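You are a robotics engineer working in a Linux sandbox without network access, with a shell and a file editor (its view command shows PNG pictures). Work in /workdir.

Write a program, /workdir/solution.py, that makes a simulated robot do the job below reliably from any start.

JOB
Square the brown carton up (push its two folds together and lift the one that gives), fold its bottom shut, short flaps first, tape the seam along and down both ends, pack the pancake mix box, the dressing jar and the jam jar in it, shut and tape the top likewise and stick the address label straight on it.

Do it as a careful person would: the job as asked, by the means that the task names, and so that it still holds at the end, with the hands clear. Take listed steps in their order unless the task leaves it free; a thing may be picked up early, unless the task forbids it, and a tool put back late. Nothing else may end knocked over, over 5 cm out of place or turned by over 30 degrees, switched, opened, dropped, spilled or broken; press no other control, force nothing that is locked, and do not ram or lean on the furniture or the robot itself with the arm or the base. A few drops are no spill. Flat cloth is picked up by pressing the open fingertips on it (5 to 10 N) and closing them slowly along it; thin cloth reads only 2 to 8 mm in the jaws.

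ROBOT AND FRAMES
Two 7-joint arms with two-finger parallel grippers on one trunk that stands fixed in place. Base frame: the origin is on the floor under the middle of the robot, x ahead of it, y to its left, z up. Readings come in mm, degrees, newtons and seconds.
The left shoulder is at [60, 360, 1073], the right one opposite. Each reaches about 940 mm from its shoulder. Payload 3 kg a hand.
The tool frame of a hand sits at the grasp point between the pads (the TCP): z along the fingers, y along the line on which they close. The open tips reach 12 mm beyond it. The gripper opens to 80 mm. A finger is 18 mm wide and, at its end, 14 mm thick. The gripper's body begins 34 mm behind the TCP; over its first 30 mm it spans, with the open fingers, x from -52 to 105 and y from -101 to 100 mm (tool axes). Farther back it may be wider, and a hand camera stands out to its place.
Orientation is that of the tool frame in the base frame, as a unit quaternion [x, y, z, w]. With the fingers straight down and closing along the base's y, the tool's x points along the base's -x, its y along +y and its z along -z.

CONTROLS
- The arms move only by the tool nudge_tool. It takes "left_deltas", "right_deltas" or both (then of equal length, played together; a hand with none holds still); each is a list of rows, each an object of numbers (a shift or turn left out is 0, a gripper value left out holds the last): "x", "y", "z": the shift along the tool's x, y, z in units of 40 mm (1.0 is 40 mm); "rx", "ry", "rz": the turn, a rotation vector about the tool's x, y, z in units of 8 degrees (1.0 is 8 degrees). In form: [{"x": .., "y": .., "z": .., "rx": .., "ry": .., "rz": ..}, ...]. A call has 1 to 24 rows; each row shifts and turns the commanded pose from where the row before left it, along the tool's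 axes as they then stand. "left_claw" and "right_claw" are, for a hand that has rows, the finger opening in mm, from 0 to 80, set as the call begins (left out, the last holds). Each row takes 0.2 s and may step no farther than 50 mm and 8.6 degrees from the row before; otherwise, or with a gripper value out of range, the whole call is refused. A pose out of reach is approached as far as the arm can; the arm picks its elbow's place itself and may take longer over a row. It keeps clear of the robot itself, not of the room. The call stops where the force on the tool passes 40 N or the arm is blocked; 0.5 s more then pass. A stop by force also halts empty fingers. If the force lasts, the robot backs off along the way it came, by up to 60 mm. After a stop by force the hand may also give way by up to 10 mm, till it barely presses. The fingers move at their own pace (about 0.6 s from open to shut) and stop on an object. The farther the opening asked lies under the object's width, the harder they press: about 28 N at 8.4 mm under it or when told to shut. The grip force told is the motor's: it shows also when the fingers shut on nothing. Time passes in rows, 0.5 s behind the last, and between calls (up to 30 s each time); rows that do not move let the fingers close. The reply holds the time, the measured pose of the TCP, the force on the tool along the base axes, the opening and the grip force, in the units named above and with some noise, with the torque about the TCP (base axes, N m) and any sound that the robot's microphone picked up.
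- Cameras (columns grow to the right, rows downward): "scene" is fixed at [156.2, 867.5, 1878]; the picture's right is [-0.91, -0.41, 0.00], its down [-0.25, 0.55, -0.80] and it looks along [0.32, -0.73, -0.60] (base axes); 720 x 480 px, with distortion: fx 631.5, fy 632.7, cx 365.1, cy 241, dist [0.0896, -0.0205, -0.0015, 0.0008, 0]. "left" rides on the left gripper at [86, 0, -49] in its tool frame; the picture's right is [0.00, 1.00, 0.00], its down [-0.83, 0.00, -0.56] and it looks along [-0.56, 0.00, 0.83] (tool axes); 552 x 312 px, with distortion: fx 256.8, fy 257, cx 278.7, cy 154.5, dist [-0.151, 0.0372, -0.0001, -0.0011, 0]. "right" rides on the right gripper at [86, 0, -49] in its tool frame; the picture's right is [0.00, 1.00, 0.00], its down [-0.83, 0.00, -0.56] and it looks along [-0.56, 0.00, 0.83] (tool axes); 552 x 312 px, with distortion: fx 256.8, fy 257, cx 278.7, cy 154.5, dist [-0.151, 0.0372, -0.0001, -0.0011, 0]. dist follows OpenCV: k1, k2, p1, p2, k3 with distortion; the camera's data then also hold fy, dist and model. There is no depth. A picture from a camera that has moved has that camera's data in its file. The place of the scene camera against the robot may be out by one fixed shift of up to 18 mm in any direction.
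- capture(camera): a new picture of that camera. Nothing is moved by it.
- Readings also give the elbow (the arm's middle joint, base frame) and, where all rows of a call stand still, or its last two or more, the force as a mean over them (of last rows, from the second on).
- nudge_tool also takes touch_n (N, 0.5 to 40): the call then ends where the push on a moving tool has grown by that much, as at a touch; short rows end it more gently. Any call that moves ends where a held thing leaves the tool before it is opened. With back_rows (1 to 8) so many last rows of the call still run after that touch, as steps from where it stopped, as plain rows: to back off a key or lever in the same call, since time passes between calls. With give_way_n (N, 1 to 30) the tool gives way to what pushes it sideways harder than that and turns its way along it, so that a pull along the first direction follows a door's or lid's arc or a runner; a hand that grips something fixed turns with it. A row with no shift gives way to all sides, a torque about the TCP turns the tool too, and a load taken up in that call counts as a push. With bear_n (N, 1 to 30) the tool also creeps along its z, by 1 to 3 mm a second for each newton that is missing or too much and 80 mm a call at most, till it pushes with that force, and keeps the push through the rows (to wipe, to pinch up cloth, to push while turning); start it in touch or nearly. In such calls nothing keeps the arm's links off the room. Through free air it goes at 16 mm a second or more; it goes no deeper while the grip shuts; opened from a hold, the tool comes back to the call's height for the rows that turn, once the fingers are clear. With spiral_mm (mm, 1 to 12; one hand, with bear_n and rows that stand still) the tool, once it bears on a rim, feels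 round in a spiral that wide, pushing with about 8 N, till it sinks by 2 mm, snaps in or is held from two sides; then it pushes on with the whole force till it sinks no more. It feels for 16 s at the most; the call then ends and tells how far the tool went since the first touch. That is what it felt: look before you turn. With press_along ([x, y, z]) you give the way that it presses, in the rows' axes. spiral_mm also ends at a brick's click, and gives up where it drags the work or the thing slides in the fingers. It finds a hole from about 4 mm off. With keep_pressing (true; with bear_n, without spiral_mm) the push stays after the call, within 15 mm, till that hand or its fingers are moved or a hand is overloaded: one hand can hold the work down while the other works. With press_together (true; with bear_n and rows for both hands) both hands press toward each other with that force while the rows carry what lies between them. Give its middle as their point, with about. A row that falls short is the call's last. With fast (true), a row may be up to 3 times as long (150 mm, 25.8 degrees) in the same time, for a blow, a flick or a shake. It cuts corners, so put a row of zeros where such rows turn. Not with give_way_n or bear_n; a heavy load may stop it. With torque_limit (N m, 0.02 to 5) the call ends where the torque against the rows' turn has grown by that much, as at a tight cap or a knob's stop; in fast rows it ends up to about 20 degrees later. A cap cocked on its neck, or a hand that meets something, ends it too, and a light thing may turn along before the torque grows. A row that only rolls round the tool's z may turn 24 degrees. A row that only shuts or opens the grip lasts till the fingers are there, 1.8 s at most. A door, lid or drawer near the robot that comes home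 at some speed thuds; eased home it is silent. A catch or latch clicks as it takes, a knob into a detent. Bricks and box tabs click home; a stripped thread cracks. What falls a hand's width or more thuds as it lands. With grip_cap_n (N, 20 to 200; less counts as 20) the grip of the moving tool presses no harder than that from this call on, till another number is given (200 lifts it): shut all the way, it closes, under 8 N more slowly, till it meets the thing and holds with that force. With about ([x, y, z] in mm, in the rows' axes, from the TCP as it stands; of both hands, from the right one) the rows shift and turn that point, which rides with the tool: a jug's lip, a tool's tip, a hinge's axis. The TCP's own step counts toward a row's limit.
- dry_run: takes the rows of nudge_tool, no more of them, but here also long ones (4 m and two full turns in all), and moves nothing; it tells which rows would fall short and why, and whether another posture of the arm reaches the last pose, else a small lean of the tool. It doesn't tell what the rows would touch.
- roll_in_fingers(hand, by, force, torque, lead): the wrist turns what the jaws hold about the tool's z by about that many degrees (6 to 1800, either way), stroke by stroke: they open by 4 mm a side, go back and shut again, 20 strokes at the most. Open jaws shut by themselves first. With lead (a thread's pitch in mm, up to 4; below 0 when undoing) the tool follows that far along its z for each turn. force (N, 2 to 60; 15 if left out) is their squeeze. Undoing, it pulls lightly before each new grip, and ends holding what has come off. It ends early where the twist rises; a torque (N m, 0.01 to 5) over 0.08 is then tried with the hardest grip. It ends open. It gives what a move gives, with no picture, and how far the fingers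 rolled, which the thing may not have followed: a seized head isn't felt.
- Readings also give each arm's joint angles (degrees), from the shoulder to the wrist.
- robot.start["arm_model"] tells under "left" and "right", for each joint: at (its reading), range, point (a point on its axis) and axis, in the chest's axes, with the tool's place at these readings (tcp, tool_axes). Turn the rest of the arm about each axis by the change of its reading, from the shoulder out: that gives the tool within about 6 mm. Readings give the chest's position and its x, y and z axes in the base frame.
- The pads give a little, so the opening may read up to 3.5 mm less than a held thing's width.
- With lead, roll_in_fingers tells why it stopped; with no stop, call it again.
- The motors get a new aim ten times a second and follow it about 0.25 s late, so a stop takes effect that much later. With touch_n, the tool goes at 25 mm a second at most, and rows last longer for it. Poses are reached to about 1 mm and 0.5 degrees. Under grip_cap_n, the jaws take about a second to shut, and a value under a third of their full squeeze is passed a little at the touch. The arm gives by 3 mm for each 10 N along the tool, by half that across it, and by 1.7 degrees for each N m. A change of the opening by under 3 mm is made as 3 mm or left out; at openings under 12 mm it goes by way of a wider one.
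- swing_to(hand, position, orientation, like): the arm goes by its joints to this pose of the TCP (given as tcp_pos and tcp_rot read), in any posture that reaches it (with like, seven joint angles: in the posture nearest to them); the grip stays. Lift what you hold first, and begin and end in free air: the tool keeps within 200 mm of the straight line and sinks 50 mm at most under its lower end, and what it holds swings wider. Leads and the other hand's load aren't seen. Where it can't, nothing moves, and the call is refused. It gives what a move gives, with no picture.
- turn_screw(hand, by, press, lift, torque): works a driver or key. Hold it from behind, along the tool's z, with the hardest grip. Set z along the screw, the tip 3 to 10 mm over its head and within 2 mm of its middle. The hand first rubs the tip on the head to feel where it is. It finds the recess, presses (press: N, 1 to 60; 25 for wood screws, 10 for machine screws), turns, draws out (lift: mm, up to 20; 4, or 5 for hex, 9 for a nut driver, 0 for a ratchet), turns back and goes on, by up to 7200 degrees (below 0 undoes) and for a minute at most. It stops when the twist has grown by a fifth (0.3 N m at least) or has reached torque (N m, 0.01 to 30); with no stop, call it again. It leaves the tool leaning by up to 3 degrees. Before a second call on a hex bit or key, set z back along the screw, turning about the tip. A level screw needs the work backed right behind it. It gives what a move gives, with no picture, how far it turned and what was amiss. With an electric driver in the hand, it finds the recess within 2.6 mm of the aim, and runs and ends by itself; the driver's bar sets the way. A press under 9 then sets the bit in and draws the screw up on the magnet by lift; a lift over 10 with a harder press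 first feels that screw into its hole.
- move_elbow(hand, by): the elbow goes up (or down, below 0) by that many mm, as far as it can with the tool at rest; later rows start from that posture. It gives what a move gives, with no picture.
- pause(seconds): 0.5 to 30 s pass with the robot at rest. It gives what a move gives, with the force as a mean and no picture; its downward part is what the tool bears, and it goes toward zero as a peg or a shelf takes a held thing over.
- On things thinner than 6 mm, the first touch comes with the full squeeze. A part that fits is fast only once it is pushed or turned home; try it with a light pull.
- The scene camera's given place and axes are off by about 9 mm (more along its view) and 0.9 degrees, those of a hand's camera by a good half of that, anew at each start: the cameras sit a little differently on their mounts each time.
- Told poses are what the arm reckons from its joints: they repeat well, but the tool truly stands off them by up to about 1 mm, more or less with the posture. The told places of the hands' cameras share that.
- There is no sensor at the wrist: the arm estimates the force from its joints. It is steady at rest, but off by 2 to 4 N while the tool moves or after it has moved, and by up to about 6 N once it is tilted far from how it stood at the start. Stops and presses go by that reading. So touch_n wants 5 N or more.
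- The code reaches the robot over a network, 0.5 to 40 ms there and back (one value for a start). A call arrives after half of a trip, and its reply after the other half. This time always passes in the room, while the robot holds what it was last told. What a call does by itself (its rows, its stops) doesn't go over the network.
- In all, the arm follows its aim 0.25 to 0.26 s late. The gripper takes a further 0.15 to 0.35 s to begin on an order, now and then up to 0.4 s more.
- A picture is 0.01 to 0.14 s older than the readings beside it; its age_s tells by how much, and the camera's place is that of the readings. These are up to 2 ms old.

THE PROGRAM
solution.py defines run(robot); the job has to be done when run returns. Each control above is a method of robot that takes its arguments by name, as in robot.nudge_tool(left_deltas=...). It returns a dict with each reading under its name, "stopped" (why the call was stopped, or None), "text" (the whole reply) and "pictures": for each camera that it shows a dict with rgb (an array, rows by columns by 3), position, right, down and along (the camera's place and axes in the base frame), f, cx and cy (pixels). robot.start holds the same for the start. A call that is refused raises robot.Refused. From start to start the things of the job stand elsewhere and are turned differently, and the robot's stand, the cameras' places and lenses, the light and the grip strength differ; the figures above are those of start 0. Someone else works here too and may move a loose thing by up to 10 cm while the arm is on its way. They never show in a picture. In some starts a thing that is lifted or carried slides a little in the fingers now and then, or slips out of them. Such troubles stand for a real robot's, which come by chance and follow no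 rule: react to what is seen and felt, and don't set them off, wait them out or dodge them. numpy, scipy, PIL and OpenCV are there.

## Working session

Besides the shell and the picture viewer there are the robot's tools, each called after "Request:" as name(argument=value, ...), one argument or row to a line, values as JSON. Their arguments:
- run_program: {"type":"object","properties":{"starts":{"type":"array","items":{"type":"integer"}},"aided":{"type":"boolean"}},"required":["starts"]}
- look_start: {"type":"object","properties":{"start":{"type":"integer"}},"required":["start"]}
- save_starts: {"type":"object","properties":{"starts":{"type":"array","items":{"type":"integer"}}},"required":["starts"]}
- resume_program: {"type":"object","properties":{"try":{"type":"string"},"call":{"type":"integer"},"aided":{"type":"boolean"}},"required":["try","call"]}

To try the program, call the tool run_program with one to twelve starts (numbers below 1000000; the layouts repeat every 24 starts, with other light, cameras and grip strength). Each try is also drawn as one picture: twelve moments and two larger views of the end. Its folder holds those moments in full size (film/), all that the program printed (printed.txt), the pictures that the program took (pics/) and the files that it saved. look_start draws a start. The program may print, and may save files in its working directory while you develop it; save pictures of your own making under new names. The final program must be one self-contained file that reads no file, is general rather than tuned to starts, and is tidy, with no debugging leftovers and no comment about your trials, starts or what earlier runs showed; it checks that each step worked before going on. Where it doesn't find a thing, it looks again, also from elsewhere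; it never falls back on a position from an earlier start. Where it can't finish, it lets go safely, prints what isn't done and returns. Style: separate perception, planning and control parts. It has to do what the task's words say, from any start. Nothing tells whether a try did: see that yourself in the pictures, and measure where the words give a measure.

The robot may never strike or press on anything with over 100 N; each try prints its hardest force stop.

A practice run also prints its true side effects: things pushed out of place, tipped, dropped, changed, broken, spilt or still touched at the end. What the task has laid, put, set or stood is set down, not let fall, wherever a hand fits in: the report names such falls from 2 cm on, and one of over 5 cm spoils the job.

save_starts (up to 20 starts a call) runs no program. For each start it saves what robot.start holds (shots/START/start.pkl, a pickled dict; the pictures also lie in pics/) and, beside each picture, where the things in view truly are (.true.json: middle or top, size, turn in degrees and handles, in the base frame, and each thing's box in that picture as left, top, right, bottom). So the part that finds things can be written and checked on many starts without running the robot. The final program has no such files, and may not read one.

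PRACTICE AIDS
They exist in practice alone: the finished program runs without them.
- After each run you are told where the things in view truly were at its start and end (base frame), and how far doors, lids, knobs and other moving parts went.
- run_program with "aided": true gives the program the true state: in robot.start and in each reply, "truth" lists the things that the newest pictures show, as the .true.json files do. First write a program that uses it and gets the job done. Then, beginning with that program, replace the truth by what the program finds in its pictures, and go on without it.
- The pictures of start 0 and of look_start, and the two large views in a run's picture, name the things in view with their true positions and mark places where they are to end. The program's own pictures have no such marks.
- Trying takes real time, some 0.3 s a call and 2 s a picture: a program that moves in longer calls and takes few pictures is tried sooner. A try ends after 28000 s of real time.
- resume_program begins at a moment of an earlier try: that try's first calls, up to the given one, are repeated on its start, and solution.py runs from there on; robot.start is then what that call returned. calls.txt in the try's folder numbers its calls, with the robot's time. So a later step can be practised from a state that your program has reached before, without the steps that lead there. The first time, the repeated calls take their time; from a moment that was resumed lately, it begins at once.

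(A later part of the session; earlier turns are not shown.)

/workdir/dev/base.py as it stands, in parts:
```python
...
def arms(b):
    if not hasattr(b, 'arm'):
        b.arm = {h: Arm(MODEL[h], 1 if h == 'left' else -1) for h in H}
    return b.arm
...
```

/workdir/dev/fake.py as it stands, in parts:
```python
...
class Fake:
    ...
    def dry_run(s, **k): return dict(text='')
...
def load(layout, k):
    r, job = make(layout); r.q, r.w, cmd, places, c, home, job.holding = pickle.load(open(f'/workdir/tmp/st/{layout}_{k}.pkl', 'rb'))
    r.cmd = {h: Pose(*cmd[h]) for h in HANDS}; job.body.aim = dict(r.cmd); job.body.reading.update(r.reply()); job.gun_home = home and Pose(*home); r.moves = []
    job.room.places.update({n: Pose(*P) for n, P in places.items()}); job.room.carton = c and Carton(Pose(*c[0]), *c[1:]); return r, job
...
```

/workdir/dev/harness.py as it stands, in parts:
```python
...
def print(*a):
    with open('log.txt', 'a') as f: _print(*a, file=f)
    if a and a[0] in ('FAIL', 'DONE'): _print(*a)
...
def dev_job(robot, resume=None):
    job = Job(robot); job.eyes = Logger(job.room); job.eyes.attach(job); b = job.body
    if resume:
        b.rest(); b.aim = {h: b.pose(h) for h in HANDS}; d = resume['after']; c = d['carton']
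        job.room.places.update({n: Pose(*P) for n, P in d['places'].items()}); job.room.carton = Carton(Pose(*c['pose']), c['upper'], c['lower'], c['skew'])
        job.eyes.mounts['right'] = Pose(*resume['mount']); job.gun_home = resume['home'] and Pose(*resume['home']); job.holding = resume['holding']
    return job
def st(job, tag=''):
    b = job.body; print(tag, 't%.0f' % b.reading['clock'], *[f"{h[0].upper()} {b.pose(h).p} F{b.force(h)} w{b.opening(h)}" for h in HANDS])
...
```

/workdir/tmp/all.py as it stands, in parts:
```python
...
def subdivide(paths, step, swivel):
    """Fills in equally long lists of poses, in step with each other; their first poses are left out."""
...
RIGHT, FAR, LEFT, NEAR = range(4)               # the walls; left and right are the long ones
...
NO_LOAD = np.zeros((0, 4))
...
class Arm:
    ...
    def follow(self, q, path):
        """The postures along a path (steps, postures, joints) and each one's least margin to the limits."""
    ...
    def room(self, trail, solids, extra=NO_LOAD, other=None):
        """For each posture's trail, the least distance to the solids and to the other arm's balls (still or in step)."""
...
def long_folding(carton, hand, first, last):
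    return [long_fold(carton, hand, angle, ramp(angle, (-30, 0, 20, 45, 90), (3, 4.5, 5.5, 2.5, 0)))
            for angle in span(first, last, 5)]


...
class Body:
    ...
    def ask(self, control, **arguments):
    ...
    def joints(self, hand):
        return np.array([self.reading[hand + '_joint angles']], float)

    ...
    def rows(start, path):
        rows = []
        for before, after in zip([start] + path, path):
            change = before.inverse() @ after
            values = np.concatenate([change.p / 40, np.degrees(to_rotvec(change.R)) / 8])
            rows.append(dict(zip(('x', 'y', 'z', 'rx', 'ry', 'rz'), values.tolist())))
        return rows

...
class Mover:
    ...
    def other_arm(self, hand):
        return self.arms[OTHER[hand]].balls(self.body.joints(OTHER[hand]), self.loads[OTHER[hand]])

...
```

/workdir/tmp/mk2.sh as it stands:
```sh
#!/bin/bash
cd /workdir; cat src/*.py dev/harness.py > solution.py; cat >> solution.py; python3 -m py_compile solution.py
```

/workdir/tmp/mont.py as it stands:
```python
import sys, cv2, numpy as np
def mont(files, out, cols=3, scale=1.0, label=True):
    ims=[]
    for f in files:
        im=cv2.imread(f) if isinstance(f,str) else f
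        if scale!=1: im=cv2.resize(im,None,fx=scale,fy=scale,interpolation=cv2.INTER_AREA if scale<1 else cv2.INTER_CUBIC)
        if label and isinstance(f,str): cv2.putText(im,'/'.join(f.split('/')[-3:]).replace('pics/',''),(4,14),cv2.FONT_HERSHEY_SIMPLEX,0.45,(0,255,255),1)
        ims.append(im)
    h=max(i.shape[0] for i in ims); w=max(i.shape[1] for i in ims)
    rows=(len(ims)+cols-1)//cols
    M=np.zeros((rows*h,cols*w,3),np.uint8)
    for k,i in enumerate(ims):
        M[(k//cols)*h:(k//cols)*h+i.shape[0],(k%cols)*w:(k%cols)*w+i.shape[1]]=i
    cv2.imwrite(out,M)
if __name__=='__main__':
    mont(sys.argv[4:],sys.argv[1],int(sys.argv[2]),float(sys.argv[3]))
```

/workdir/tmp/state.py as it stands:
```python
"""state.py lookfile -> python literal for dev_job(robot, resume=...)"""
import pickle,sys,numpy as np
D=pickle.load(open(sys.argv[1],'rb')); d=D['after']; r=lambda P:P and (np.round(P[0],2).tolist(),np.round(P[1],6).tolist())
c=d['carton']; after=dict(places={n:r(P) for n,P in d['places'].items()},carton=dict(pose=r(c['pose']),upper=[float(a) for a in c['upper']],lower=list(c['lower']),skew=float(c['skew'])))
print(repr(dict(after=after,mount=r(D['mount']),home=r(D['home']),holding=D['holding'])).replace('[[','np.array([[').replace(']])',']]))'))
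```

Request:
resume_program(
  try="068_start15",
  call=67,
  aided=true,
)

```text
start 15: the program crashed; ended at 125 s after 3 calls; force stops 0; side effects: food carton right is still touched; picture: runs/070_start15/film.png
truly, at the start (base frame, mm): brown carton middle [679.0, -294.0, 742.0], turned -80.0 degrees; pancake mix box middle [665.0, 43.0, 761.0], turned 87.0 degrees; brown carton inside top [635.0, -302.0, 818.0], turned -80.0 degrees; dressing jar middle [762.0, 36.0, 772.0], turned 27.0 degrees; jam jar middle [787.0, -50.0, 772.0], turned 74.0 degrees; address label middle [693.0, -642.0, 815.0], turned -106.0 degrees; brown carton back bottom flap middle [616.0, -457.0, 751.0], turned to 0.0 degrees (shut 90.0, open 0.0); brown carton right bottom flap middle [625.0, -486.0, 744.0], turned to -0.0 degrees (shut 90.0, open 0.0); brown carton front bottom flap middle [591.0, -309.0, 742.0], turned to 0.0 degrees (shut 90.0, open 0.0); brown carton left bottom flap middle [590.0, -279.0, 748.0], turned to 0.0 degrees (shut 90.0, open 0.0); brown carton back wall middle [703.0, -442.0, 751.0], turned to 178.0 degrees (shut 90.0, open 0.0); label feeder middle [718.0, -649.0, 777.0], turned -106.0 degrees; brown carton left wall middle [674.0, -265.0, 748.0], turned to 2.0 degrees (shut 90.0, open 0.0); leaflet middle [931.0, -157.0, 885.0], turned -94.0 degrees; brown carton back top flap middle [791.0, -428.0, 751.0], turned to 0.0 degrees (shut 90.0, open 0.0)
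truly, at the end (base frame, mm): pancake mix box middle [589.0, 34.0, 761.0], turned 87.0 degrees; brown carton inside top [586.0, -327.0, 818.0], turned -90.0 degrees; dressing jar middle [762.0, 36.0, 772.0], turned 27.0 degrees; jam jar middle [787.0, -50.0, 772.0], turned 74.0 degrees; address label middle [693.0, -642.0, 815.0], turned -106.0 degrees; brown carton right wall middle [630.0, -381.0, 799.0], turned to 134.3 degrees (shut 90.0, open 0.0); brown carton right bottom flap middle [546.0, -381.0, 798.0], turned to -0.0 degrees (shut 90.0, open 0.0); brown carton right top flap middle [715.0, -381.0, 798.0], turned to -0.0 degrees (shut 90.0, open 0.0); brown carton back wall middle [630.0, -222.0, 853.0], turned to 45.7 degrees (shut 90.0, open 0.0); brown carton back bottom flap middle [541.0, -223.0, 853.0], turned to 0.0 degrees (shut 90.0, open 0.0); brown carton back top flap middle [719.0, -222.0, 853.0], turned to 0.0 degrees (shut 90.0, open 0.0); brown carton front top flap middle [719.0, -327.0, 742.0], turned to 0.1 degrees (shut 90.0, open 0.0); brown carton left wall middle [630.0, -168.0, 796.0], turned to 134.3 degrees (shut 90.0, open 0.0); brown carton left top flap middle [715.0, -168.0, 796.0], turned to 0.0 degrees (shut 90.0, open 0.0); brown carton left bottom flap middle [545.0, -169.0, 796.0], turned to 0.0 degrees (shut 90.0, open 0.0); leaflet middle [931.0, -157.0, 885.0], turned -94.0 degrees
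truly, parts that move: brown carton back bottom flap turns from 90 (shut) to 0 (open) degrees: 0 at the start, 0 to 0 on the way, 0 at the end; brown carton right bottom flap turns from 90 (shut) to 0 (open) degrees: -0 at the start, -0 to -0 on the way, -0 at the end; brown carton front bottom flap turns from 90 (shut) to 0 (open) degrees: 0 at the start, 0 to 0.3 on the way, 0.3 at the end; brown carton left bottom flap turns from 90 (shut) to 0 (open) degrees: 0 at the start, 0 to 0 on the way, 0 at the end; brown carton back wall turns from 90 (shut) to 0 (open) degrees: 178 at the start, 45.6 to 178 on the way, 45.7 at the end; brown carton left wall turns from 90 (shut) to 0 (open) degrees: 2 at the start, 2 to 134.4 on the way, 134.3 at the end; brown carton back top flap turns from 90 (shut) to 0 (open) degrees: 0 at the start, 0 to 0 on the way, 0 at the end; brown carton right wall turns from 90 (shut) to 0 (open) degrees: 134.4 at the start, 134.3 to 134.4 on the way, 134.3 at the end
Traceback (most recent call last):
  File "solution.py", line 2303, in run
    body.rest(hold); ang('held %d' % hold)
                     ~~~^^^^^^^^^^^^^^^^^^
  File "solution.py", line 2301, in ang
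    print(tag, a, body.force('right'), T['brown carton']['centre']); return a[0]
                                       ~^^^^^^^^^^^^^^^^
KeyError: 'brown carton'
```

```bash
cd /workdir; cat $(ls -d runs/070*)/log.txt | cut -c1-170
```

```text
cat: runs/070_start15/log.txt: No such file or directory
```

```bash
cd /workdir; sed -i "s/, T\['brown carton'\]\['centre'\])/)/" solution.py
```

```text
(no output)
```

Request:
resume_program(
  try="068_start15",
  call=67,
  aided=true,
)

```text
start 15: the program ran to its end; ended at 231 s after 61 calls; force stops 0; side effects: food carton back is still touched; picture: runs/071_start15/film.png
truly, at the start (base frame, mm): brown carton middle [679.0, -294.0, 742.0], turned -80.0 degrees; pancake mix box middle [665.0, 43.0, 761.0], turned 87.0 degrees; brown carton inside top [635.0, -302.0, 818.0], turned -80.0 degrees; dressing jar middle [762.0, 36.0, 772.0], turned 27.0 degrees; jam jar middle [787.0, -50.0, 772.0], turned 74.0 degrees; address label middle [693.0, -642.0, 815.0], turned -106.0 degrees; brown carton back bottom flap middle [616.0, -457.0, 751.0], turned to 0.0 degrees (shut 90.0, open 0.0); brown carton right bottom flap middle [625.0, -486.0, 744.0], turned to -0.0 degrees (shut 90.0, open 0.0); brown carton front bottom flap middle [591.0, -309.0, 742.0], turned to 0.0 degrees (shut 90.0, open 0.0); brown carton left bottom flap middle [590.0, -279.0, 748.0], turned to 0.0 degrees (shut 90.0, open 0.0); brown carton back wall middle [703.0, -442.0, 751.0], turned to 178.0 degrees (shut 90.0, open 0.0); label feeder middle [718.0, -649.0, 777.0], turned -106.0 degrees; brown carton left wall middle [674.0, -265.0, 748.0], turned to 2.0 degrees (shut 90.0, open 0.0); leaflet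 middle [931.0, -157.0, 885.0], turned -94.0 degrees; brown carton back top flap middle [791.0, -428.0, 751.0], turned to 0.0 degrees (shut 90.0, open 0.0)
truly, at the end (base frame, mm): pancake mix box middle [589.0, 34.0, 761.0], turned 87.0 degrees; dressing jar middle [762.0, 36.0, 772.0], turned 27.0 degrees; jam jar middle [787.0, -50.0, 772.0], turned 74.0 degrees; address label middle [693.0, -642.0, 815.0], turned -106.0 degrees; brown carton back wall middle [636.0, -271.0, 851.0], turned to 45.0 degrees (shut 90.0, open 0.0); brown carton back bottom flap middle [548.0, -271.0, 851.0], turned to 0.0 degrees (shut 90.0, open 0.0); brown carton right wall middle [635.0, -431.0, 798.0], turned to 135.0 degrees (shut 90.0, open 0.0); brown carton back top flap middle [725.0, -272.0, 851.0], turned to 0.0 degrees (shut 90.0, open 0.0); brown carton right bottom flap middle [551.0, -430.0, 798.0], turned to 0.0 degrees (shut 90.0, open 0.0); brown carton right top flap middle [720.0, -431.0, 798.0], turned to 0.0 degrees (shut 90.0, open 0.0); brown carton left wall middle [637.0, -218.0, 795.0], turned to 135.0 degrees (shut 90.0, open 0.0); brown carton left bottom flap middle [552.0, -218.0, 795.0], turned to -0.0 degrees (shut 90.0, open 0.0); brown carton left top flap middle [722.0, -219.0, 795.0], turned to -0.0 degrees (shut 90.0, open 0.0); leaflet middle [931.0, -157.0, 885.0], turned -94.0 degrees; label feeder middle [718.0, -649.0, 777.0], turned -106.0 degrees; red tape gun middle [913.0, -555.0, 769.0], turned 75.0 degrees
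truly, parts that move: brown carton back bottom flap turns from 90 (shut) to 0 (open) degrees: 0 at the start, 0 to 0 on the way, 0 at the end; brown carton right bottom flap turns from 90 (shut) to 0 (open) degrees: -0 at the start, -0 to -0 on the way, 0 at the end; brown carton front bottom flap turns from 90 (shut) to 0 (open) degrees: 0 at the start, 0 to 0.3 on the way, 0.2 at the end; brown carton left bottom flap turns from 90 (shut) to 0 (open) degrees: 0 at the start, 0 to 0 on the way, -0 at the end; brown carton back wall turns from 90 (shut) to 0 (open) degrees: 178 at the start, 45 to 178 on the way, 45 at the end; brown carton left wall turns from 90 (shut) to 0 (open) degrees: 2 at the start, 2 to 135 on the way, 135 at the end; brown carton back top flap turns from 90 (shut) to 0 (open) degrees: 0 at the start, 0 to 0 on the way, 0 at the end; brown carton right wall turns from 90 (shut) to 0 (open) degrees: 134.4 at the start, 87.7 to 135 on the way, 135 at the end
```

```bash
cd /workdir; cat $(ls -d runs/071*)/log.txt | cut -c1-170
```

```text
held 2 [134.3] [-0.1  1.   2. ]
 back 110 [111.2] [0.4 0.1 0.7]
 back 100 [101.4] [-0.8  1.2  2.9]
 back 94 [95.5] [0.1 0.1 2.5]
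 back 89 [90.2] [-3.3  0.3  2.4]
free [87.9] [ 0.4 -0.7 -0.7]
held 4 [135.0] [ 0.8 -3.   7.1]
 back 110 [112.6] [0.2 3.3 1.9]
 back 100 [102.8] [-3.5  1.5  7. ]
 back 94 [96.7] [-0.6  1.8  7.1]
 back 89 [91.2] [-1.1  1.   7.3]
free [91.0] [ 0.1 -1.   1.7]
held 8 [135.0] [-0.8 -3.5 11.1]
 back 110 [114.3] [-1.2  3.6  3.1]
 back 100 [104.1] [-1.1  2.6  7.5]
 back 94 [97.9] [-1.2  1.9  9.8]
 back 89 [92.5] [ 1.6  0.8 10.4]
free [92.2] [ 0.  -1.1 -0.6]
held 16 [135.0] [-2.3 -4.1 13. ]
 back 110 [116.3] [-0.6  2.9  5.6]
 back 100 [106.1] [-2.4  4.8  9.1]
 back 94 [100.0] [-2.6  1.7 15.5]
 back 89 [94.6] [-0.8  1.2 14. ]
free [92.8] [-0.4 -0.2 -0.5]
```

View /workdir/runs/068_start15/film.png

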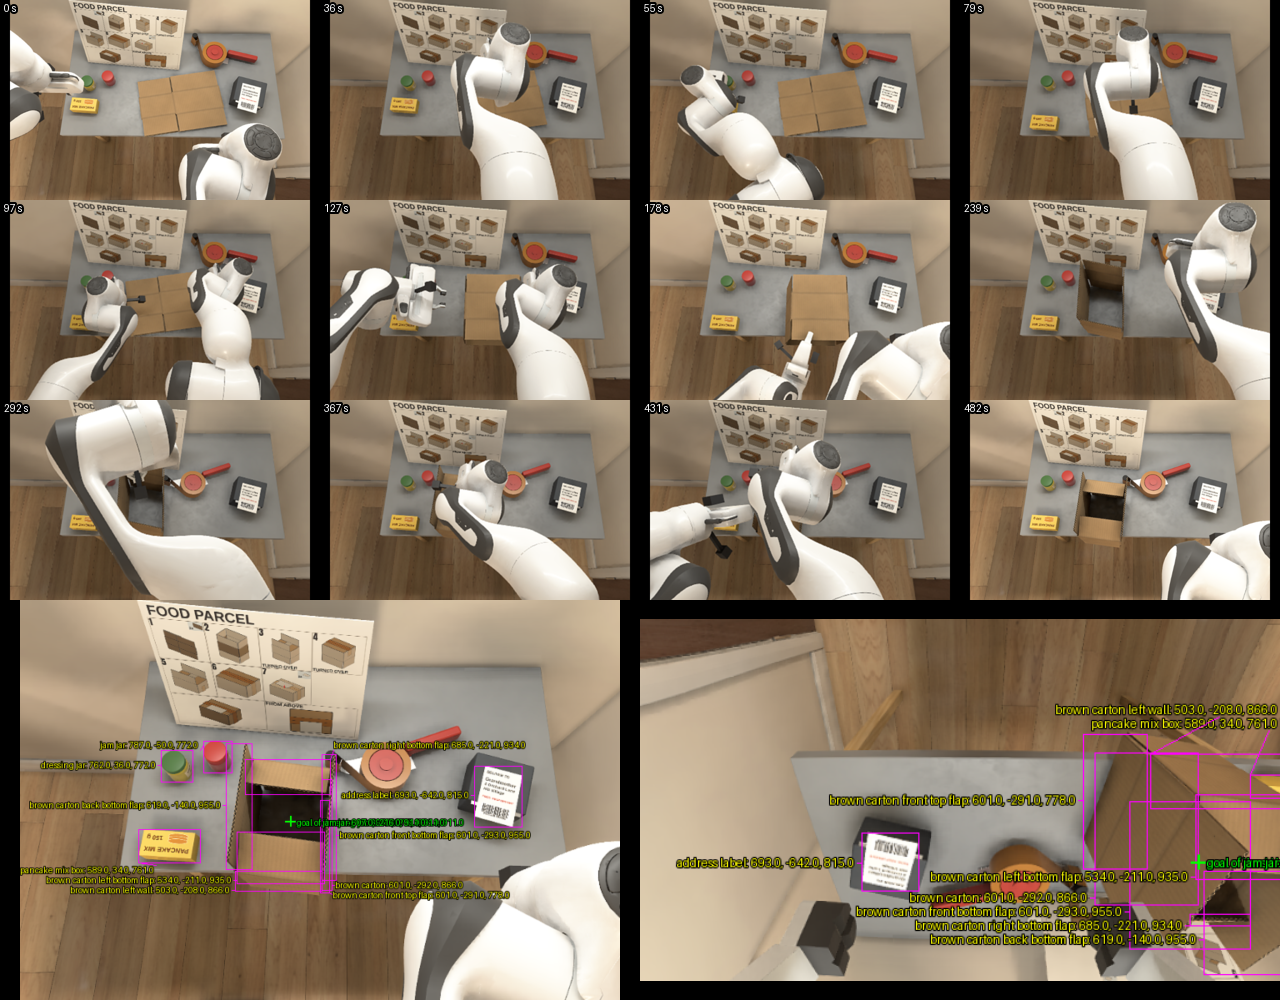

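```bash
cd /workdir; sed -n 138,165p runs/068_start15/calls.txt | tr '\n' ';'; echo; grep -c . runs/068_start15/calls.txt; for s in 3 20 18; do echo "--- $s"; cut -c1-200 runs/068_start$s/log.txt | tail -22; done
```

```text
138 349.8 s nudge_tool;139 349.9 s dry_run;140 354.0 s nudge_tool;141 354.0 s capture;142 357.9 s dry_run;143 362.0 s nudge_tool;144 362.9 s nudge_tool;145 365.6 s nudge_tool;146 366.9 s nudge_tool;147 368.1 s dry_run;148 370.9 s nudge_tool;149 373.0 s nudge_tool;150 374.5 s nudge_tool;151 376.3 s nudge_tool;152 377.3 s pause;153 380.4 s nudge_tool;154 383.6 s nudge_tool;155 383.6 s dry_run;156 386.3 s nudge_tool;157 386.4 s dry_run;158 390.6 s nudge_tool;159 390.7 s dry_run;160 393.4 s nudge_tool;161 393.4 s capture;162 396.9 s dry_run;163 399.8 s nudge_tool;164 399.8 s capture;165 404.4 s dry_run;
205
--- 3
    7 t96 r   dres 17/17 [670.8 -77.8] 0 err(-1.2 -0.8 0.0)  
    8 t100 r   dres 18/18 [671.2 -77.5] 0 err(-0.8 -0.5 0.0)  
    9 t126   cart 219/300 [ 629.  -186.1] -1.2  2.0 err[-1.6 -0.9 -0.1] true  skew 2.0  
   10 t128   cart 210/299 [ 628.8 -185.9] -1.2  2.0 err[-1.8 -0.7 -0.1] true  skew 2.0  
   11 t189   cart 307/372 [ 628.5 -329. ] 0.4  80.2 err[-1.8 -0.1 -0.3] true  skew 80.8 BY 17 
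== 2 stand_up 189 call 92
   12 t247   cart 224/370 [ 647.  -214.7] -0.3 [-1  0 -1  0] 79.7 err[ 0.5  1.7 -0.4] true 0 -0 -0 0 skew 79.3  
== 3 close 247 call 106
   13 t270 r   tape 86/86 [ 926.1 -597.8] 95 err(-1.9 -0.8 -0.0)  
   14 t276 r   tape 86/86 [ 925.8 -597.9] 95 err(-2.2 -0.9 -0.1)  
   15 t292 r   tape 53/103 [ 927.5 -598.7] 95 err(-0.5 -1.7 -0.4)  
  TROUBLE the tape gun is not to be seen [('close', 2046), ('stage_gun', 2116), ('find', 1766)]
   16 t355 r   tape 57/86 [ 831.  -440.9] 98 err(0.0 0.1 -0.0)  
   17 t360   cart 199/308 [ 633.  -180.6] -3.8 [ 4  1 -1 -1] 76.7 err[-1.3 -1.  -0.5] true 0 -0 -0 0 skew 76.0 BY 37 
   18 t397   cart 166/304 [ 629.2 -166. ] -5.5 [-2 46  0  7] 80.1 err[-9.2  2.5 -0.4] true 0 54 -1 0 skew 87.2 BY 15 
   19 t430   cart 158/283 [ 627.8 -172.5] -0.7 [-1 52  0 54] 82.9 err[-1.   0.7 -0.4] true -2 54 -1 54 skew 87.3  
  TROUBLE the right hand finds no way there [('close', 2049), ('fold_long_flaps', 2038), ('ride_flap', 2008), ('reach', 1655)]
   20 t486 r   tape 58/86 [ 830.8 -440.8] 98 err(-0.2 0.2 -0.1)  
   21 t492   cart 218/249 [ 601.1 -188.3] -24.3 [-1 92 50 88] 87.1 err[-0.9 -0.9 -0.4] true -1 89 50 85 skew 87.4 BY 31 
  TROUBLE the right hand fell short [('close', 2049), ('fold_long_flaps', 2038), ('ride_flap', 2009), ('press_along', 2005)]
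FAIL the right hand fell short
 t540 L [ 398.9  229.9 1100.4] F[ 3.2 -0.7 -2.1] w30.0 R [ 430.5 -519.5 1087.8] F[-1.2  0.8 -0.2] w30.0
--- 20
    6 t142   cart 302/372 [ 626.9 -322.7] -0.1  78.5 err[-2.6  2.2 -0.5] true  skew 79.1 BY 13 
== 2 stand_up 142 call 62
    7 t204   cart 245/365 [ 649.1 -214.6] -0.3 [-1  1  0  1] 76.5 err[ 0.9  1.4 -0.4] true 0 -0 -0 0 skew 78.4  
== 3 close 204 call 77
    8 t225 r   tape 85/86 [ 937.7 -563.5] 81 err(-0.3 1.5 -0.1)  
    9 t232 r   tape 85/86 [ 937.2 -563.7] 81 err(-0.8 1.3 -0.1)  
   10 t250 r   tape 50/101 [ 938.7 -564.5] 80 err(0.7 0.5 -0.8)  
   11 t280 r   tape 60/86 [ 822.4 -417.4] 94 err(-0.6 1.6 -0.0) BY 9 
   12 t286   cart 255/367 [ 648.1 -215.2] -0.3 [0 0 0 0] 77.4 err[-0.2  0.8 -0.4] true 0 -0 -0 0 skew 78.4  
   13 t332   cart 174/354 [ 648.4 -200.2] -1.0 [-4 49  1  0] 79.2 err[-6.1  5.2 -0.4] true 0 55 -1 0 skew 87.1 BY 15 
    stopped stopped in row 18 (right hand): the force on the tool passed its limit at 47 N (the readin
  TROUBLE stopped in row 18 (right hand): the force on the tool passed its limit at 47 N (the readings are from after the stop); the commanded pose is now the measured one [('close', 2048), ('fold_sho
   14 t370 r   tape 58/86 [ 822.9 -418.3] 94 err(-0.1 0.7 -0.1)  
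   15 t375   cart 238/355 [ 723.  -217.5] -1.3 [ -3  53   0 -12] 85.2 err[-1.9  2.6 -0.4] true -2 54 -1 57 skew 86.6 BY 77 
   16 t407   cart 213/302 [ 724.3 -221.1] -0.9 [-3 56 -1 58] 86.8 err[-0.9  0.  -0.4] true -2 55 -1 59 skew 87.1  
  TROUBLE the right hand fell short [('close', 2049), ('fold_long_flaps', 2038), ('ride_flap', 2009), ('press_along', 2005)]
   17 t478 r   tape 53/82 [ 823.6 -418.8] 92 err(-0.4 1.2 0.3)  
   18 t483   cart 138/244 [ 725. -171.] -8.0 [-29  90  89  88] 87.9 err[ 6.7 44.  -0.4] true 36 89 53 88 skew 87.6 BY 50 
   19 t526   cart 108/113 [ 718.9 -203.2] -7.0 [58 90 91 90] 87.5 err[-1.5  2.1  0. ] true 56 90 90 90 skew 87.6 BY 33 
  TROUBLE the flaps are not shut [('close', 2049), ('fold_long_flaps', 2043)]
FAIL the flaps are not shut
 t538 L [ 401.5  229.9 1098.2] F[ 0.1  1.2 -0.7] w30.0 R [ 431.9 -520.  1102. ] F[ 1.8  1.1 -1.8] w80.0
--- 18
== 1 square_up 30 call 13
    2 t36 r   panc 24/36 [612.8  -4. ] -80 err(-1.2 -0.0 -0.6)  
    3 t41 r   panc 35/36 [612.8  -3.4] -79 err(-1.2 0.6 -0.2)  
    4 t58 r   dres 16/17 [793.  -48.1] 8 err(-2.0 -0.1 0.0)  
    5 t62 r   dres 17/17 [794.3 -48.3] 8 err(-0.7 -0.3 0.0)  
    6 t88   cart 228/296 [ 706.2 -185.9] 11.8  2.0 err[-1.6 -0.6 -0.2] true  skew 2.0  
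    7 t90   cart 232/301 [ 706.  -186.1] 11.8  2.0 err[-1.8 -0.7 -0.2] true  skew 2.0  
    8 t153   cart 319/371 [ 628.5 -331.2] 0.1  80.2 err[-2.2  0.2 -0.3] true  skew 81.1 BY 19 
== 2 stand_up 153 call 76
    9 t216   cart 240/359 [ 650.1 -212.9] -0.0 [ 0 -1 -2 -1] 80.6 err[ 0.5  1.2 -0.4] true 0 -0 -0 0 skew 80.1  
== 3 close 216 call 90
   10 t237 r   tape 86/86 [ 948.5 -606.2] 84 err(-1.5 0.8 0.1)  
   11 t243 r   tape 86/86 [ 948.4 -606.6] 84 err(-1.6 0.4 0.1)  
  TROUBLE there is no room to take the tape gun [('close', 2046), ('stage_gun', 2118), ('slide_gun', 2106), ('approach', 1785), ('<lambda>', 2106), ('gun_fetching', 1513)]
   12 t266 r   tape 85/86 [ 948.5 -606.5] 84 err(-1.5 0.5 0.1)  
   13 t272 r   tape 86/86 [ 948.1 -606.6] 84 err(-1.9 0.4 0.1)  
  TROUBLE there is no room to take the tape gun [('close', 2046), ('stage_gun', 2118), ('slide_gun', 2106), ('approach', 1785), ('<lambda>', 2106), ('gun_fetching', 1513)]
   14 t294 r   tape 86/86 [ 948.3 -606.6] 84 err(-1.7 0.4 0.1)  
   15 t300 r   tape 86/86 [ 948.2 -606.6] 84 err(-1.8 0.4 0.0)  
  TROUBLE there is no room to take the tape gun [('close', 2046), ('stage_gun', 2118), ('slide_gun', 2106), ('approach', 1785), ('<lambda>', 2106), ('gun_fetching', 1513)]
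FAIL there is no room to take the tape gun
 t319 L [ 399.7  229.9 1098.7] F[0.4 0.  0.2] w30.1 R [ 429.4 -520.6 1099.4] F[1.  0.2 0.3] w80.1
```

```bash
cd /workdir; ls runs/068_start3/film; grep -n -E " (29[0-9]|3[0-5][0-9])\.[0-9] s" runs/068_start3/calls.txt | cut -d: -f2 | tr '\n' ';'; cat tmp/vw.py
```

```text
00_0s.png
01_32s.png
02_56s.png
03_74s.png
04_98s.png
05_123s.png
06_161s.png
07_231s.png
08_299s.png
09_383s.png
10_474s.png
11_540s.png
141 290.0 s nudge_tool;142 292.5 s nudge_tool;143 292.5 s capture;144 297.0 s nudge_tool;145 298.7 s nudge_tool;146 304.0 s nudge_tool;147 309.4 s nudge_tool;148 310.1 s nudge_tool;149 311.4 s nudge_tool;150 312.6 s nudge_tool;151 342.0 s pause;152 345.1 s nudge_tool;153 345.4 s dry_run;154 350.7 s nudge_tool;155 351.9 s nudge_tool;156 351.9 s dry_run;157 354.8 s nudge_tool;158 354.8 s capture;159 357.5 s dry_run;"""vw.py cols scale file[:i] ... -> tmp/m.png"""
import pickle,glob,cv2,sys,numpy as np
cols,scale=int(sys.argv[1]),float(sys.argv[2]); ims=[]
for a in sys.argv[3:]:
    f,*i=a.split(':')
    vs=pickle.load(open(f,'rb'))['views']
    ims+=[cv2.resize(cv2.imdecode(v['png'],1)[:,:,::-1],None,fx=scale,fy=scale,interpolation=cv2.INTER_AREA) for v in ([vs[int(i[0])]] if i else vs)]
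ims+=[ims[0]*0]*(-len(ims)%cols)
cv2.imwrite('/workdir/tmp/m.png',np.vstack([np.hstack(ims[i:i+cols]) for i in range(0,len(ims),cols)]))
```

View /workdir/runs/068_start3/film.png

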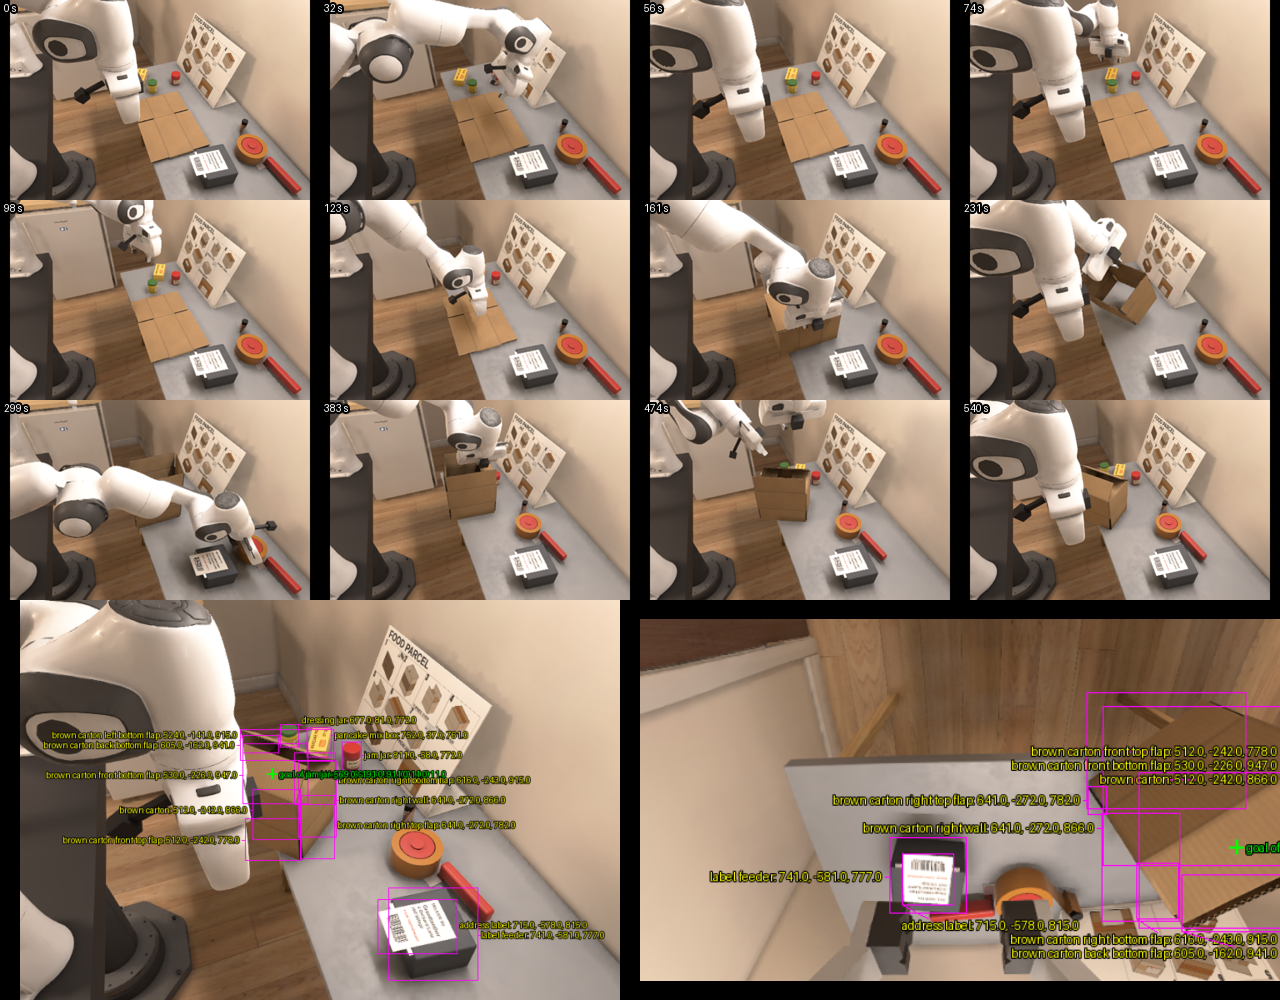

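```bash
cd /workdir; for s in 7 11 18; do head -5 runs/068_start$s/log.txt | cut -c1-330; done; python3 tmp/vw.py 3 0.8 runs/068_start7/look001.pkl:0 runs/068_start7/look001.pkl:1 runs/068_start7/look001.pkl:2 runs/068_start11/look001.pkl:0 runs/068_start11/look001.pkl:1 runs/068_start11/look001.pkl:2 runs/068_start18/look001.pkl:0 runs/068_start18/look001.pkl:1 runs/068_start18/look001.pkl:2
```

```text
== 0 survey 0 call 0
  survey 3 True  tabl 50/99 leaf 85/102 labe 84/84 tape 169/172 panc 58/72 dres 32/33 jam  26/30 cart 657/789
    1 t32 6  all 2049/2547 mount [0.2 1.  2.5] [-0.2 -0.4 -0.1] tabl [ 668.2 -329.9] 1 leaf [ 973.1 -118.9] 0 labe [ 714.4 -613.4] -0 tape [ 918.3 -605.4] 90 panc [639.2  47.1] 72 dres [618.4 -98.7] 1 jam  [784.8  63.4] 1
== 1 square_up 32 call 14
    2 t37 r MISS  panc 8/36 [639.2  47.1] 72 err(1.2 0.1 0.4)  
== 0 survey 0 call 0
  survey 3 True  tabl 46/97 leaf 80/101 labe 51/84 tape 145/172 panc 65/72 dres 23/30 jam  23/29 cart 587/801
    1 t32 6  all 2210/2575 mount [ 1.4 -1.6 -8.3] [-0.  -0.2  0.2] tabl [ 660.1 -329.9] 0 leaf [ 972.7 -119.6] -0 labe [ 713.6 -613.8] -0 tape [ 917.4 -606. ] 90 panc [579.3  11.4] -86 dres [780.3 -49.6] 0 jam  [724.5  80.4] 0
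== 1 square_up 32 call 14
    2 t48   cart 218/294 [ 601.7 -230.4] -2.1  2.0 err[ 0.  -0.6 -0.1] true  skew 2.0  
== 0 survey 0 call 0
    stopped stopped in row 8 (left hand): the force on the tool passed its limit at 40 N (the readings
  survey 2 True  tabl 26/69 leaf 24/64 labe 45/84 tape 138/168 panc 36/36 dres 15/15 jam  16/30 cart 391/524
    1 t30 5  all 1721/2161 mount [ 3.3 -3.7 -6.6] [-0.2  0.   0.3] tabl [ 646.1 -352.8] 9 leaf [ 935.4 -146.2] 8 labe [ 661.9 -578.2] -7 tape [ 947.7 -605.2] 84 panc [611.9  -3.7] -79 dres [792.6 -47.8] 8 jam  [ 913.7 -690.6] 8
== 1 square_up 30 call 13
```

View /workdir/tmp/m.png

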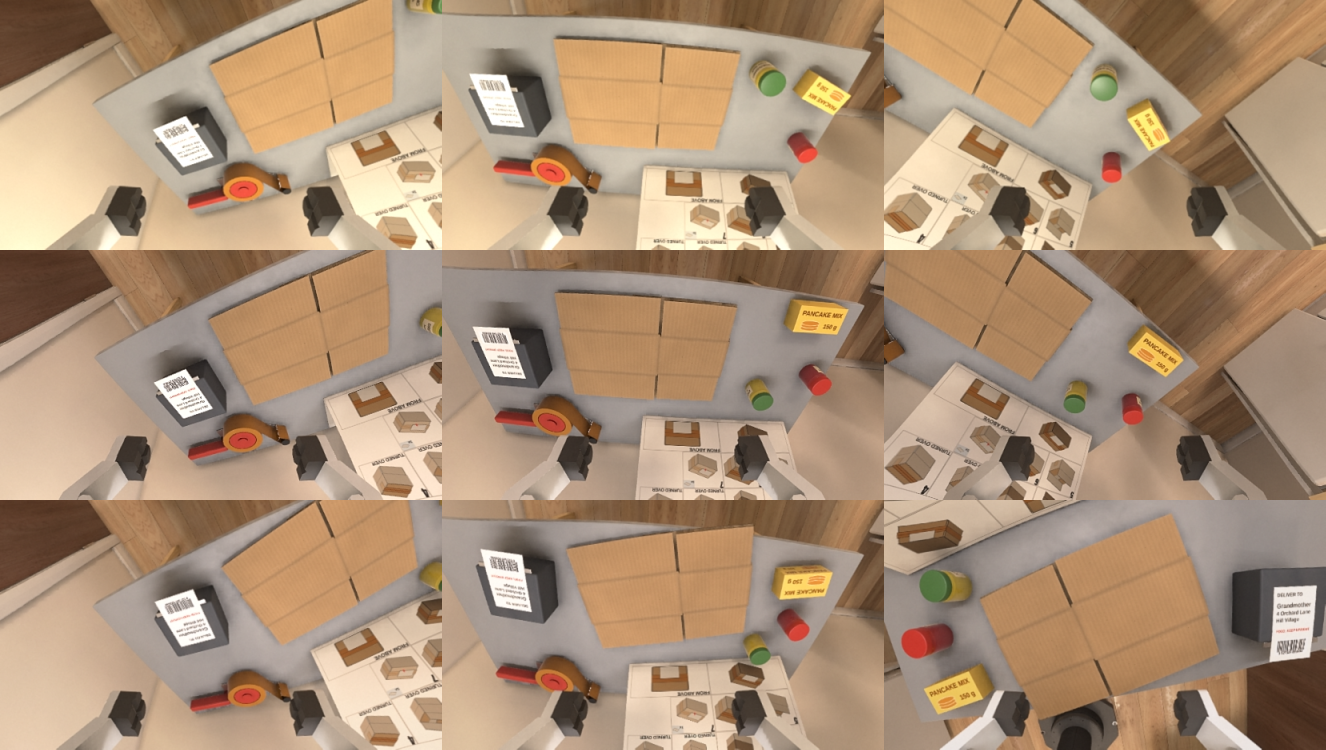

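```bash
cd /workdir; head -12 runs/068_start18/calls.txt | tr '\n' ';'; python3 - <<'E'
import pickle
for s in range(24):
    d=pickle.load(open(f'shots/{s}/start.pkl','rb'))
    print(s, d['left_tcp_pos'], d['right_tcp_pos'], d['left_joint angles'])
E
ls runs/068_start18/film; python3 tmp/mont.py tmp/m.png 2 0.9 runs/068_start18/film/00_0s.png runs/068_start18/film/01_*.png
```

```text
1 0.1 s dry_run;2 2.2 s nudge_tool;3 2.2 s capture;4 2.3 s dry_run;5 4.4 s nudge_tool;6 4.4 s capture;7 4.8 s dry_run;8 6.8 s nudge_tool;9 12.7 s dry_run;10 14.8 s nudge_tool;11 14.9 s dry_run;12 19.8 s nudge_tool;0 [435.4, 547.9, 1035.9] [437.6, -382.2, 1090.7] [-27.1, -19.7, 0.5, 145.1, 0.2, 54.6, -26.7]
1 [484.0, 45.5, 1021.2] [385.1, -364.1, 1042.2] [32.0, -0.2, 4.5, 126.6, 0.1, 53.5, 36.7]
2 [551.8, -6.4, 1013.6] [486.0, -356.3, 1040.3] [32.0, 14.3, 5.0, 108.6, -1.5, 57.2, 37.6]
3 [435.7, 547.3, 1050.3] [474.3, -474.9, 1084.7] [-26.9, -20.8, 0.4, 143.9, 0.1, 56.9, -26.7]
4 [407.3, 50.5, 1091.9] [382.4, -355.8, 1042.4] [31.8, -15.3, 9.3, 132.0, 2.7, 63.1, 39.5]
5 [479.7, 74.0, 1038.8] [408.4, -352.6, 1019.7] [26.1, -4.7, 8.0, 129.0, 0.8, 55.7, 33.7]
6 [545.4, 131.3, 1002.0] [387.6, -354.9, 1060.3] [20.3, 2.7, 5.0, 126.0, -0.3, 51.3, 25.4]
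7 [406.3, 60.8, 1069.1] [565.1, -383.3, 1013.4] [31.8, -15.4, 8.5, 135.7, 2.6, 59.5, 38.7]
8 [632.4, 13.3, 1004.2] [502.5, -456.5, 1052.2] [26.7, 24.5, 5.3, 94.9, -2.5, 60.6, 32.7]
9 [560.6, 41.0, 991.5] [435.4, -335.6, 1075.4] [26.9, 12.6, 5.8, 114.4, -1.5, 53.1, 33.6]
10 [408.7, 37.1, 1087.4] [373.5, -388.5, 1097.2] [35.4, -13.2, 7.0, 130.7, 1.8, 62.4, 41.4]
11 [620.4, 137.2, 1056.0] [416.8, -349.8, 1047.5] [17.6, 10.2, 4.4, 107.7, -0.9, 62.1, 22.3]
12 [482.1, 56.8, 1006.9] [484.8, -369.1, 1026.4] [26.8, -0.4, 8.8, 129.1, 0.1, 51.3, 35.7]
13 [482.8, 46.9, 991.3] [466.9, -282.1, 1087.1] [30.6, 1.9, 5.9, 128.8, -0.3, 49.4, 36.7]
14 [434.0, 551.2, 1079.2] [395.1, -357.6, 1016.4] [-27.1, -22.6, 0.0, 141.0, 0.0, 61.6, -27.1]
15 [618.1, 37.3, 1064.8] [447.5, -475.3, 1004.0] [26.3, 17.1, 4.2, 96.7, -1.4, 66.3, 30.9]
16 [433.1, 552.5, 1058.8] [565.3, -376.2, 1044.6] [-27.5, -21.3, 0.2, 143.0, 0.1, 58.3, -27.4]
17 [598.0, 23.3, 1048.9] [560.0, -402.3, 1058.4] [27.2, 16.1, 5.4, 100.5, -1.7, 63.5, 33.1]
18 [549.8, 26.5, 1076.0] [494.1, -353.8, 1031.0] [27.2, 7.5, 7.4, 108.4, -1.0, 64.1, 35.0]
19 [578.1, 36.9, 994.7] [470.7, -482.1, 1013.7] [26.6, 15.1, 5.7, 110.3, -1.8, 54.7, 33.2]
20 [429.0, 559.9, 1001.3] [492.5, -346.8, 1068.2] [-25.6, -16.7, -2.9, 147.8, -1.1, 48.9, -27.6]
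21 [437.8, 543.5, 1040.7] [386.0, -371.0, 990.6] [-23.5, -20.1, -2.3, 144.7, -0.9, 55.4, -25.1]
22 [608.7, 25.9, 1022.1] [406.9, -333.8, 999.2] [26.7, 18.8, 5.2, 100.7, -1.9, 60.6, 32.6]
23 [407.6, 50.0, 1094.7] [389.7, -385.6, 1059.7] [31.8, -15.3, 9.3, 131.6, 2.7, 63.5, 39.6]
00_0s.png
01_20s.png
02_42s.png
03_54s.png
04_73s.png
05_90s.png
06_109s.png
07_134s.png
08_184s.png
09_206s.png
10_286s.png
11_319s.png
```

View /workdir/tmp/m.png

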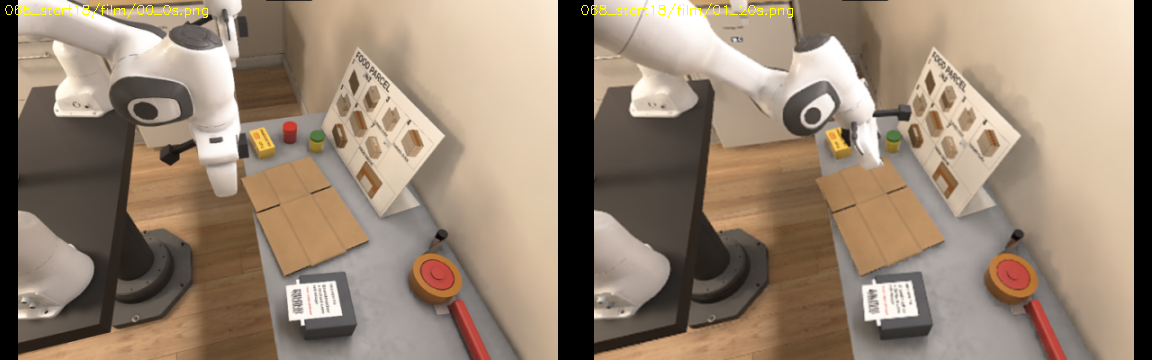

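```bash
cd /workdir
S=$(python3 tmp/state.py runs/068_start15/look014.pkl); tmp/mk2.sh <<E
def run(robot):
    job = dev_job(robot, resume=$S); body = job.body; carton = job.room.carton
    fold = long_folding(carton, 'left', carton.upper[LEFT], 45)
    st(job); print(body.joints('left'), body.joints('right'))
    L = job.mover.arms['left']
    tr, m = L.follow(body.joints('left'), fold)
    for k in range(len(tr)): print(tr[k, 0], L.room(tr[k:k+1], [], NO_LOAD, job.mover.other_arm('left')))
    print(robot.dry_run(left_deltas=body.rows(body.aim['left'], fold))['text'])
    print(body.ask('nudge_tool', left_deltas=body.rows(body.aim['left'], subdivide([[body.aim['left']] + fold], 5, 8)[0]))['text'])
E
```

```text
(no output)
```

Request:
resume_program(
  try="068_start15",
  call=150,
  aided=true,
)

```text
start 15: the program crashed; ended at 376 s after 1 calls; force stops 0; side effects: food carton left bottom is still touched; food carton back bottom is still touched; food carton right bottom is still touched; picture: runs/072_start15/film.png
truly, at the start (base frame, mm): brown carton middle [679.0, -294.0, 742.0], turned -80.0 degrees; pancake mix box middle [665.0, 43.0, 761.0], turned 87.0 degrees; brown carton inside top [635.0, -302.0, 818.0], turned -80.0 degrees; dressing jar middle [762.0, 36.0, 772.0], turned 27.0 degrees; jam jar middle [787.0, -50.0, 772.0], turned 74.0 degrees; address label middle [693.0, -642.0, 815.0], turned -106.0 degrees; brown carton back bottom flap middle [616.0, -457.0, 751.0], turned to 0.0 degrees (shut 90.0, open 0.0); brown carton right bottom flap middle [625.0, -486.0, 744.0], turned to -0.0 degrees (shut 90.0, open 0.0); brown carton front bottom flap middle [591.0, -309.0, 742.0], turned to 0.0 degrees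 (shut 90.0, open 0.0); brown carton left bottom flap middle [590.0, -279.0, 748.0], turned to 0.0 degrees (shut 90.0, open 0.0); brown carton back wall middle [703.0, -442.0, 751.0], turned to 178.0 degrees (shut 90.0, open 0.0); label feeder middle [718.0, -649.0, 777.0], turned -106.0 degrees; brown carton left wall middle [674.0, -265.0, 748.0], turned to 2.0 degrees (shut 90.0, open 0.0); leaflet middle [931.0, -157.0, 885.0], turned -94.0 degrees; brown carton back top flap middle [791.0, -428.0, 751.0], turned to 0.0 degrees (shut 90.0, open 0.0)
truly, at the end (base frame, mm): brown carton middle [624.0, -282.0, 866.0], turned -5.0 degrees; pancake mix box middle [589.0, 34.0, 761.0], turned 87.0 degrees; brown carton inside top [630.0, -205.0, 911.0], turned -5.0 degrees; dressing jar middle [762.0, 36.0, 772.0], turned 27.0 degrees; jam jar middle [787.0, -50.0, 772.0], turned 74.0 degrees; address label middle [693.0, -642.0, 815.0], turned -106.0 degrees; brown carton right bottom flap middle [702.0, -209.0, 913.0], turned to 89.9 degrees (shut 90.0, open 0.0); brown carton back bottom flap middle [643.0, -128.0, 955.0], turned to -1.6 degrees (shut 90.0, open 0.0); brown carton left bottom flap middle [565.0, -202.0, 914.0], turned to 89.5 degrees (shut 90.0, open 0.0); brown carton back wall middle [643.0, -129.0, 866.0], turned to 92.6 degrees (shut 90.0, open 0.0); brown carton right wall middle [740.0, -214.0, 866.0], turned to 87.4 degrees (shut 90.0, open 0.0); brown carton left wall middle [527.0, -197.0, 866.0], turned to 87.4 degrees (shut 90.0, open 0.0); brown carton back top flap middle [643.0, -129.0, 778.0], turned to 0.5 degrees (shut 90.0, open 0.0); brown carton right top flap middle [740.0, -214.0, 782.0], turned to -0.0 degrees (shut 90.0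, open 0.0); brown carton front top flap middle [624.0, -281.0, 778.0], turned to 1.1 degrees (shut 90.0, open 0.0); brown carton left top flap middle [527.0, -197.0, 781.0], turned to 0.0 degrees (shut 90.0, open 0.0)
truly, parts that move: brown carton back bottom flap turns from 90 (shut) to 0 (open) degrees: 0 at the start, -7.1 to 0.2 on the way, -1.6 at the end; brown carton right bottom flap turns from 90 (shut) to 0 (open) degrees: -0 at the start, -0 to 111.7 on the way, 89.9 at the end; brown carton front bottom flap turns from 90 (shut) to 0 (open) degrees: 0 at the start, -2.1 to 0.3 on the way, -1.5 at the end; brown carton left bottom flap turns from 90 (shut) to 0 (open) degrees: 0 at the start, 0 to 109.8 on the way, 89.5 at the end; brown carton back wall turns from 90 (shut) to 0 (open) degrees: 178 at the start, 45.6 to 178 on the way, 92.6 at the end; brown carton left wall turns from 90 (shut) to 0 (open) degrees: 2 at the start, 2 to 134.4 on the way, 87.4 at the end; brown carton back top flap turns from 90 (shut) to 0 (open) degrees: 0 at the start, -0.5 to 1.4 on the way, 0.5 at the end; brown carton right wall turns from 90 (shut) to 0 (open) degrees: 134.4 at the start, 78.2 to 134.4 on the way, 87.4 at the end
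Traceback (most recent call last):
  File "solution.py", line 2298, in run
    st(job); print(body.joints('left'), body.joints('right'))
             ~~~~~^^^^^^^^^^^^^^^^^^^^^^^^^^^^^^^^^^^^^^^^^^^
  File "solution.py", line 2227, in print
    if a and a[0] in ('FAIL', 'DONE'): _print(*a)
             ^^^^^^^^^^^^^^^^^^^^^^^^
ValueError: The truth value of an array with more than one element is ambiguous. Use a.any() or a.all()
```

```bash
cd /workdir; cat $(ls -d runs/072*)/log.txt | cut -c1-600 | grep -v "^truth"
```

```text
 t376 L [ 577.1 -113.  1005.5] F[1.3 0.8 7.6] w0.0 R [ 648.6 -191.4  930.5] F[0.5 0.1 3.8] w79.8
[[ 47.9  21.3   0.7 113.2  64.9   1.3 -11.4]] [[-37.1  28.8  50.8 119.4   8.5  34.9  97.3]]
```

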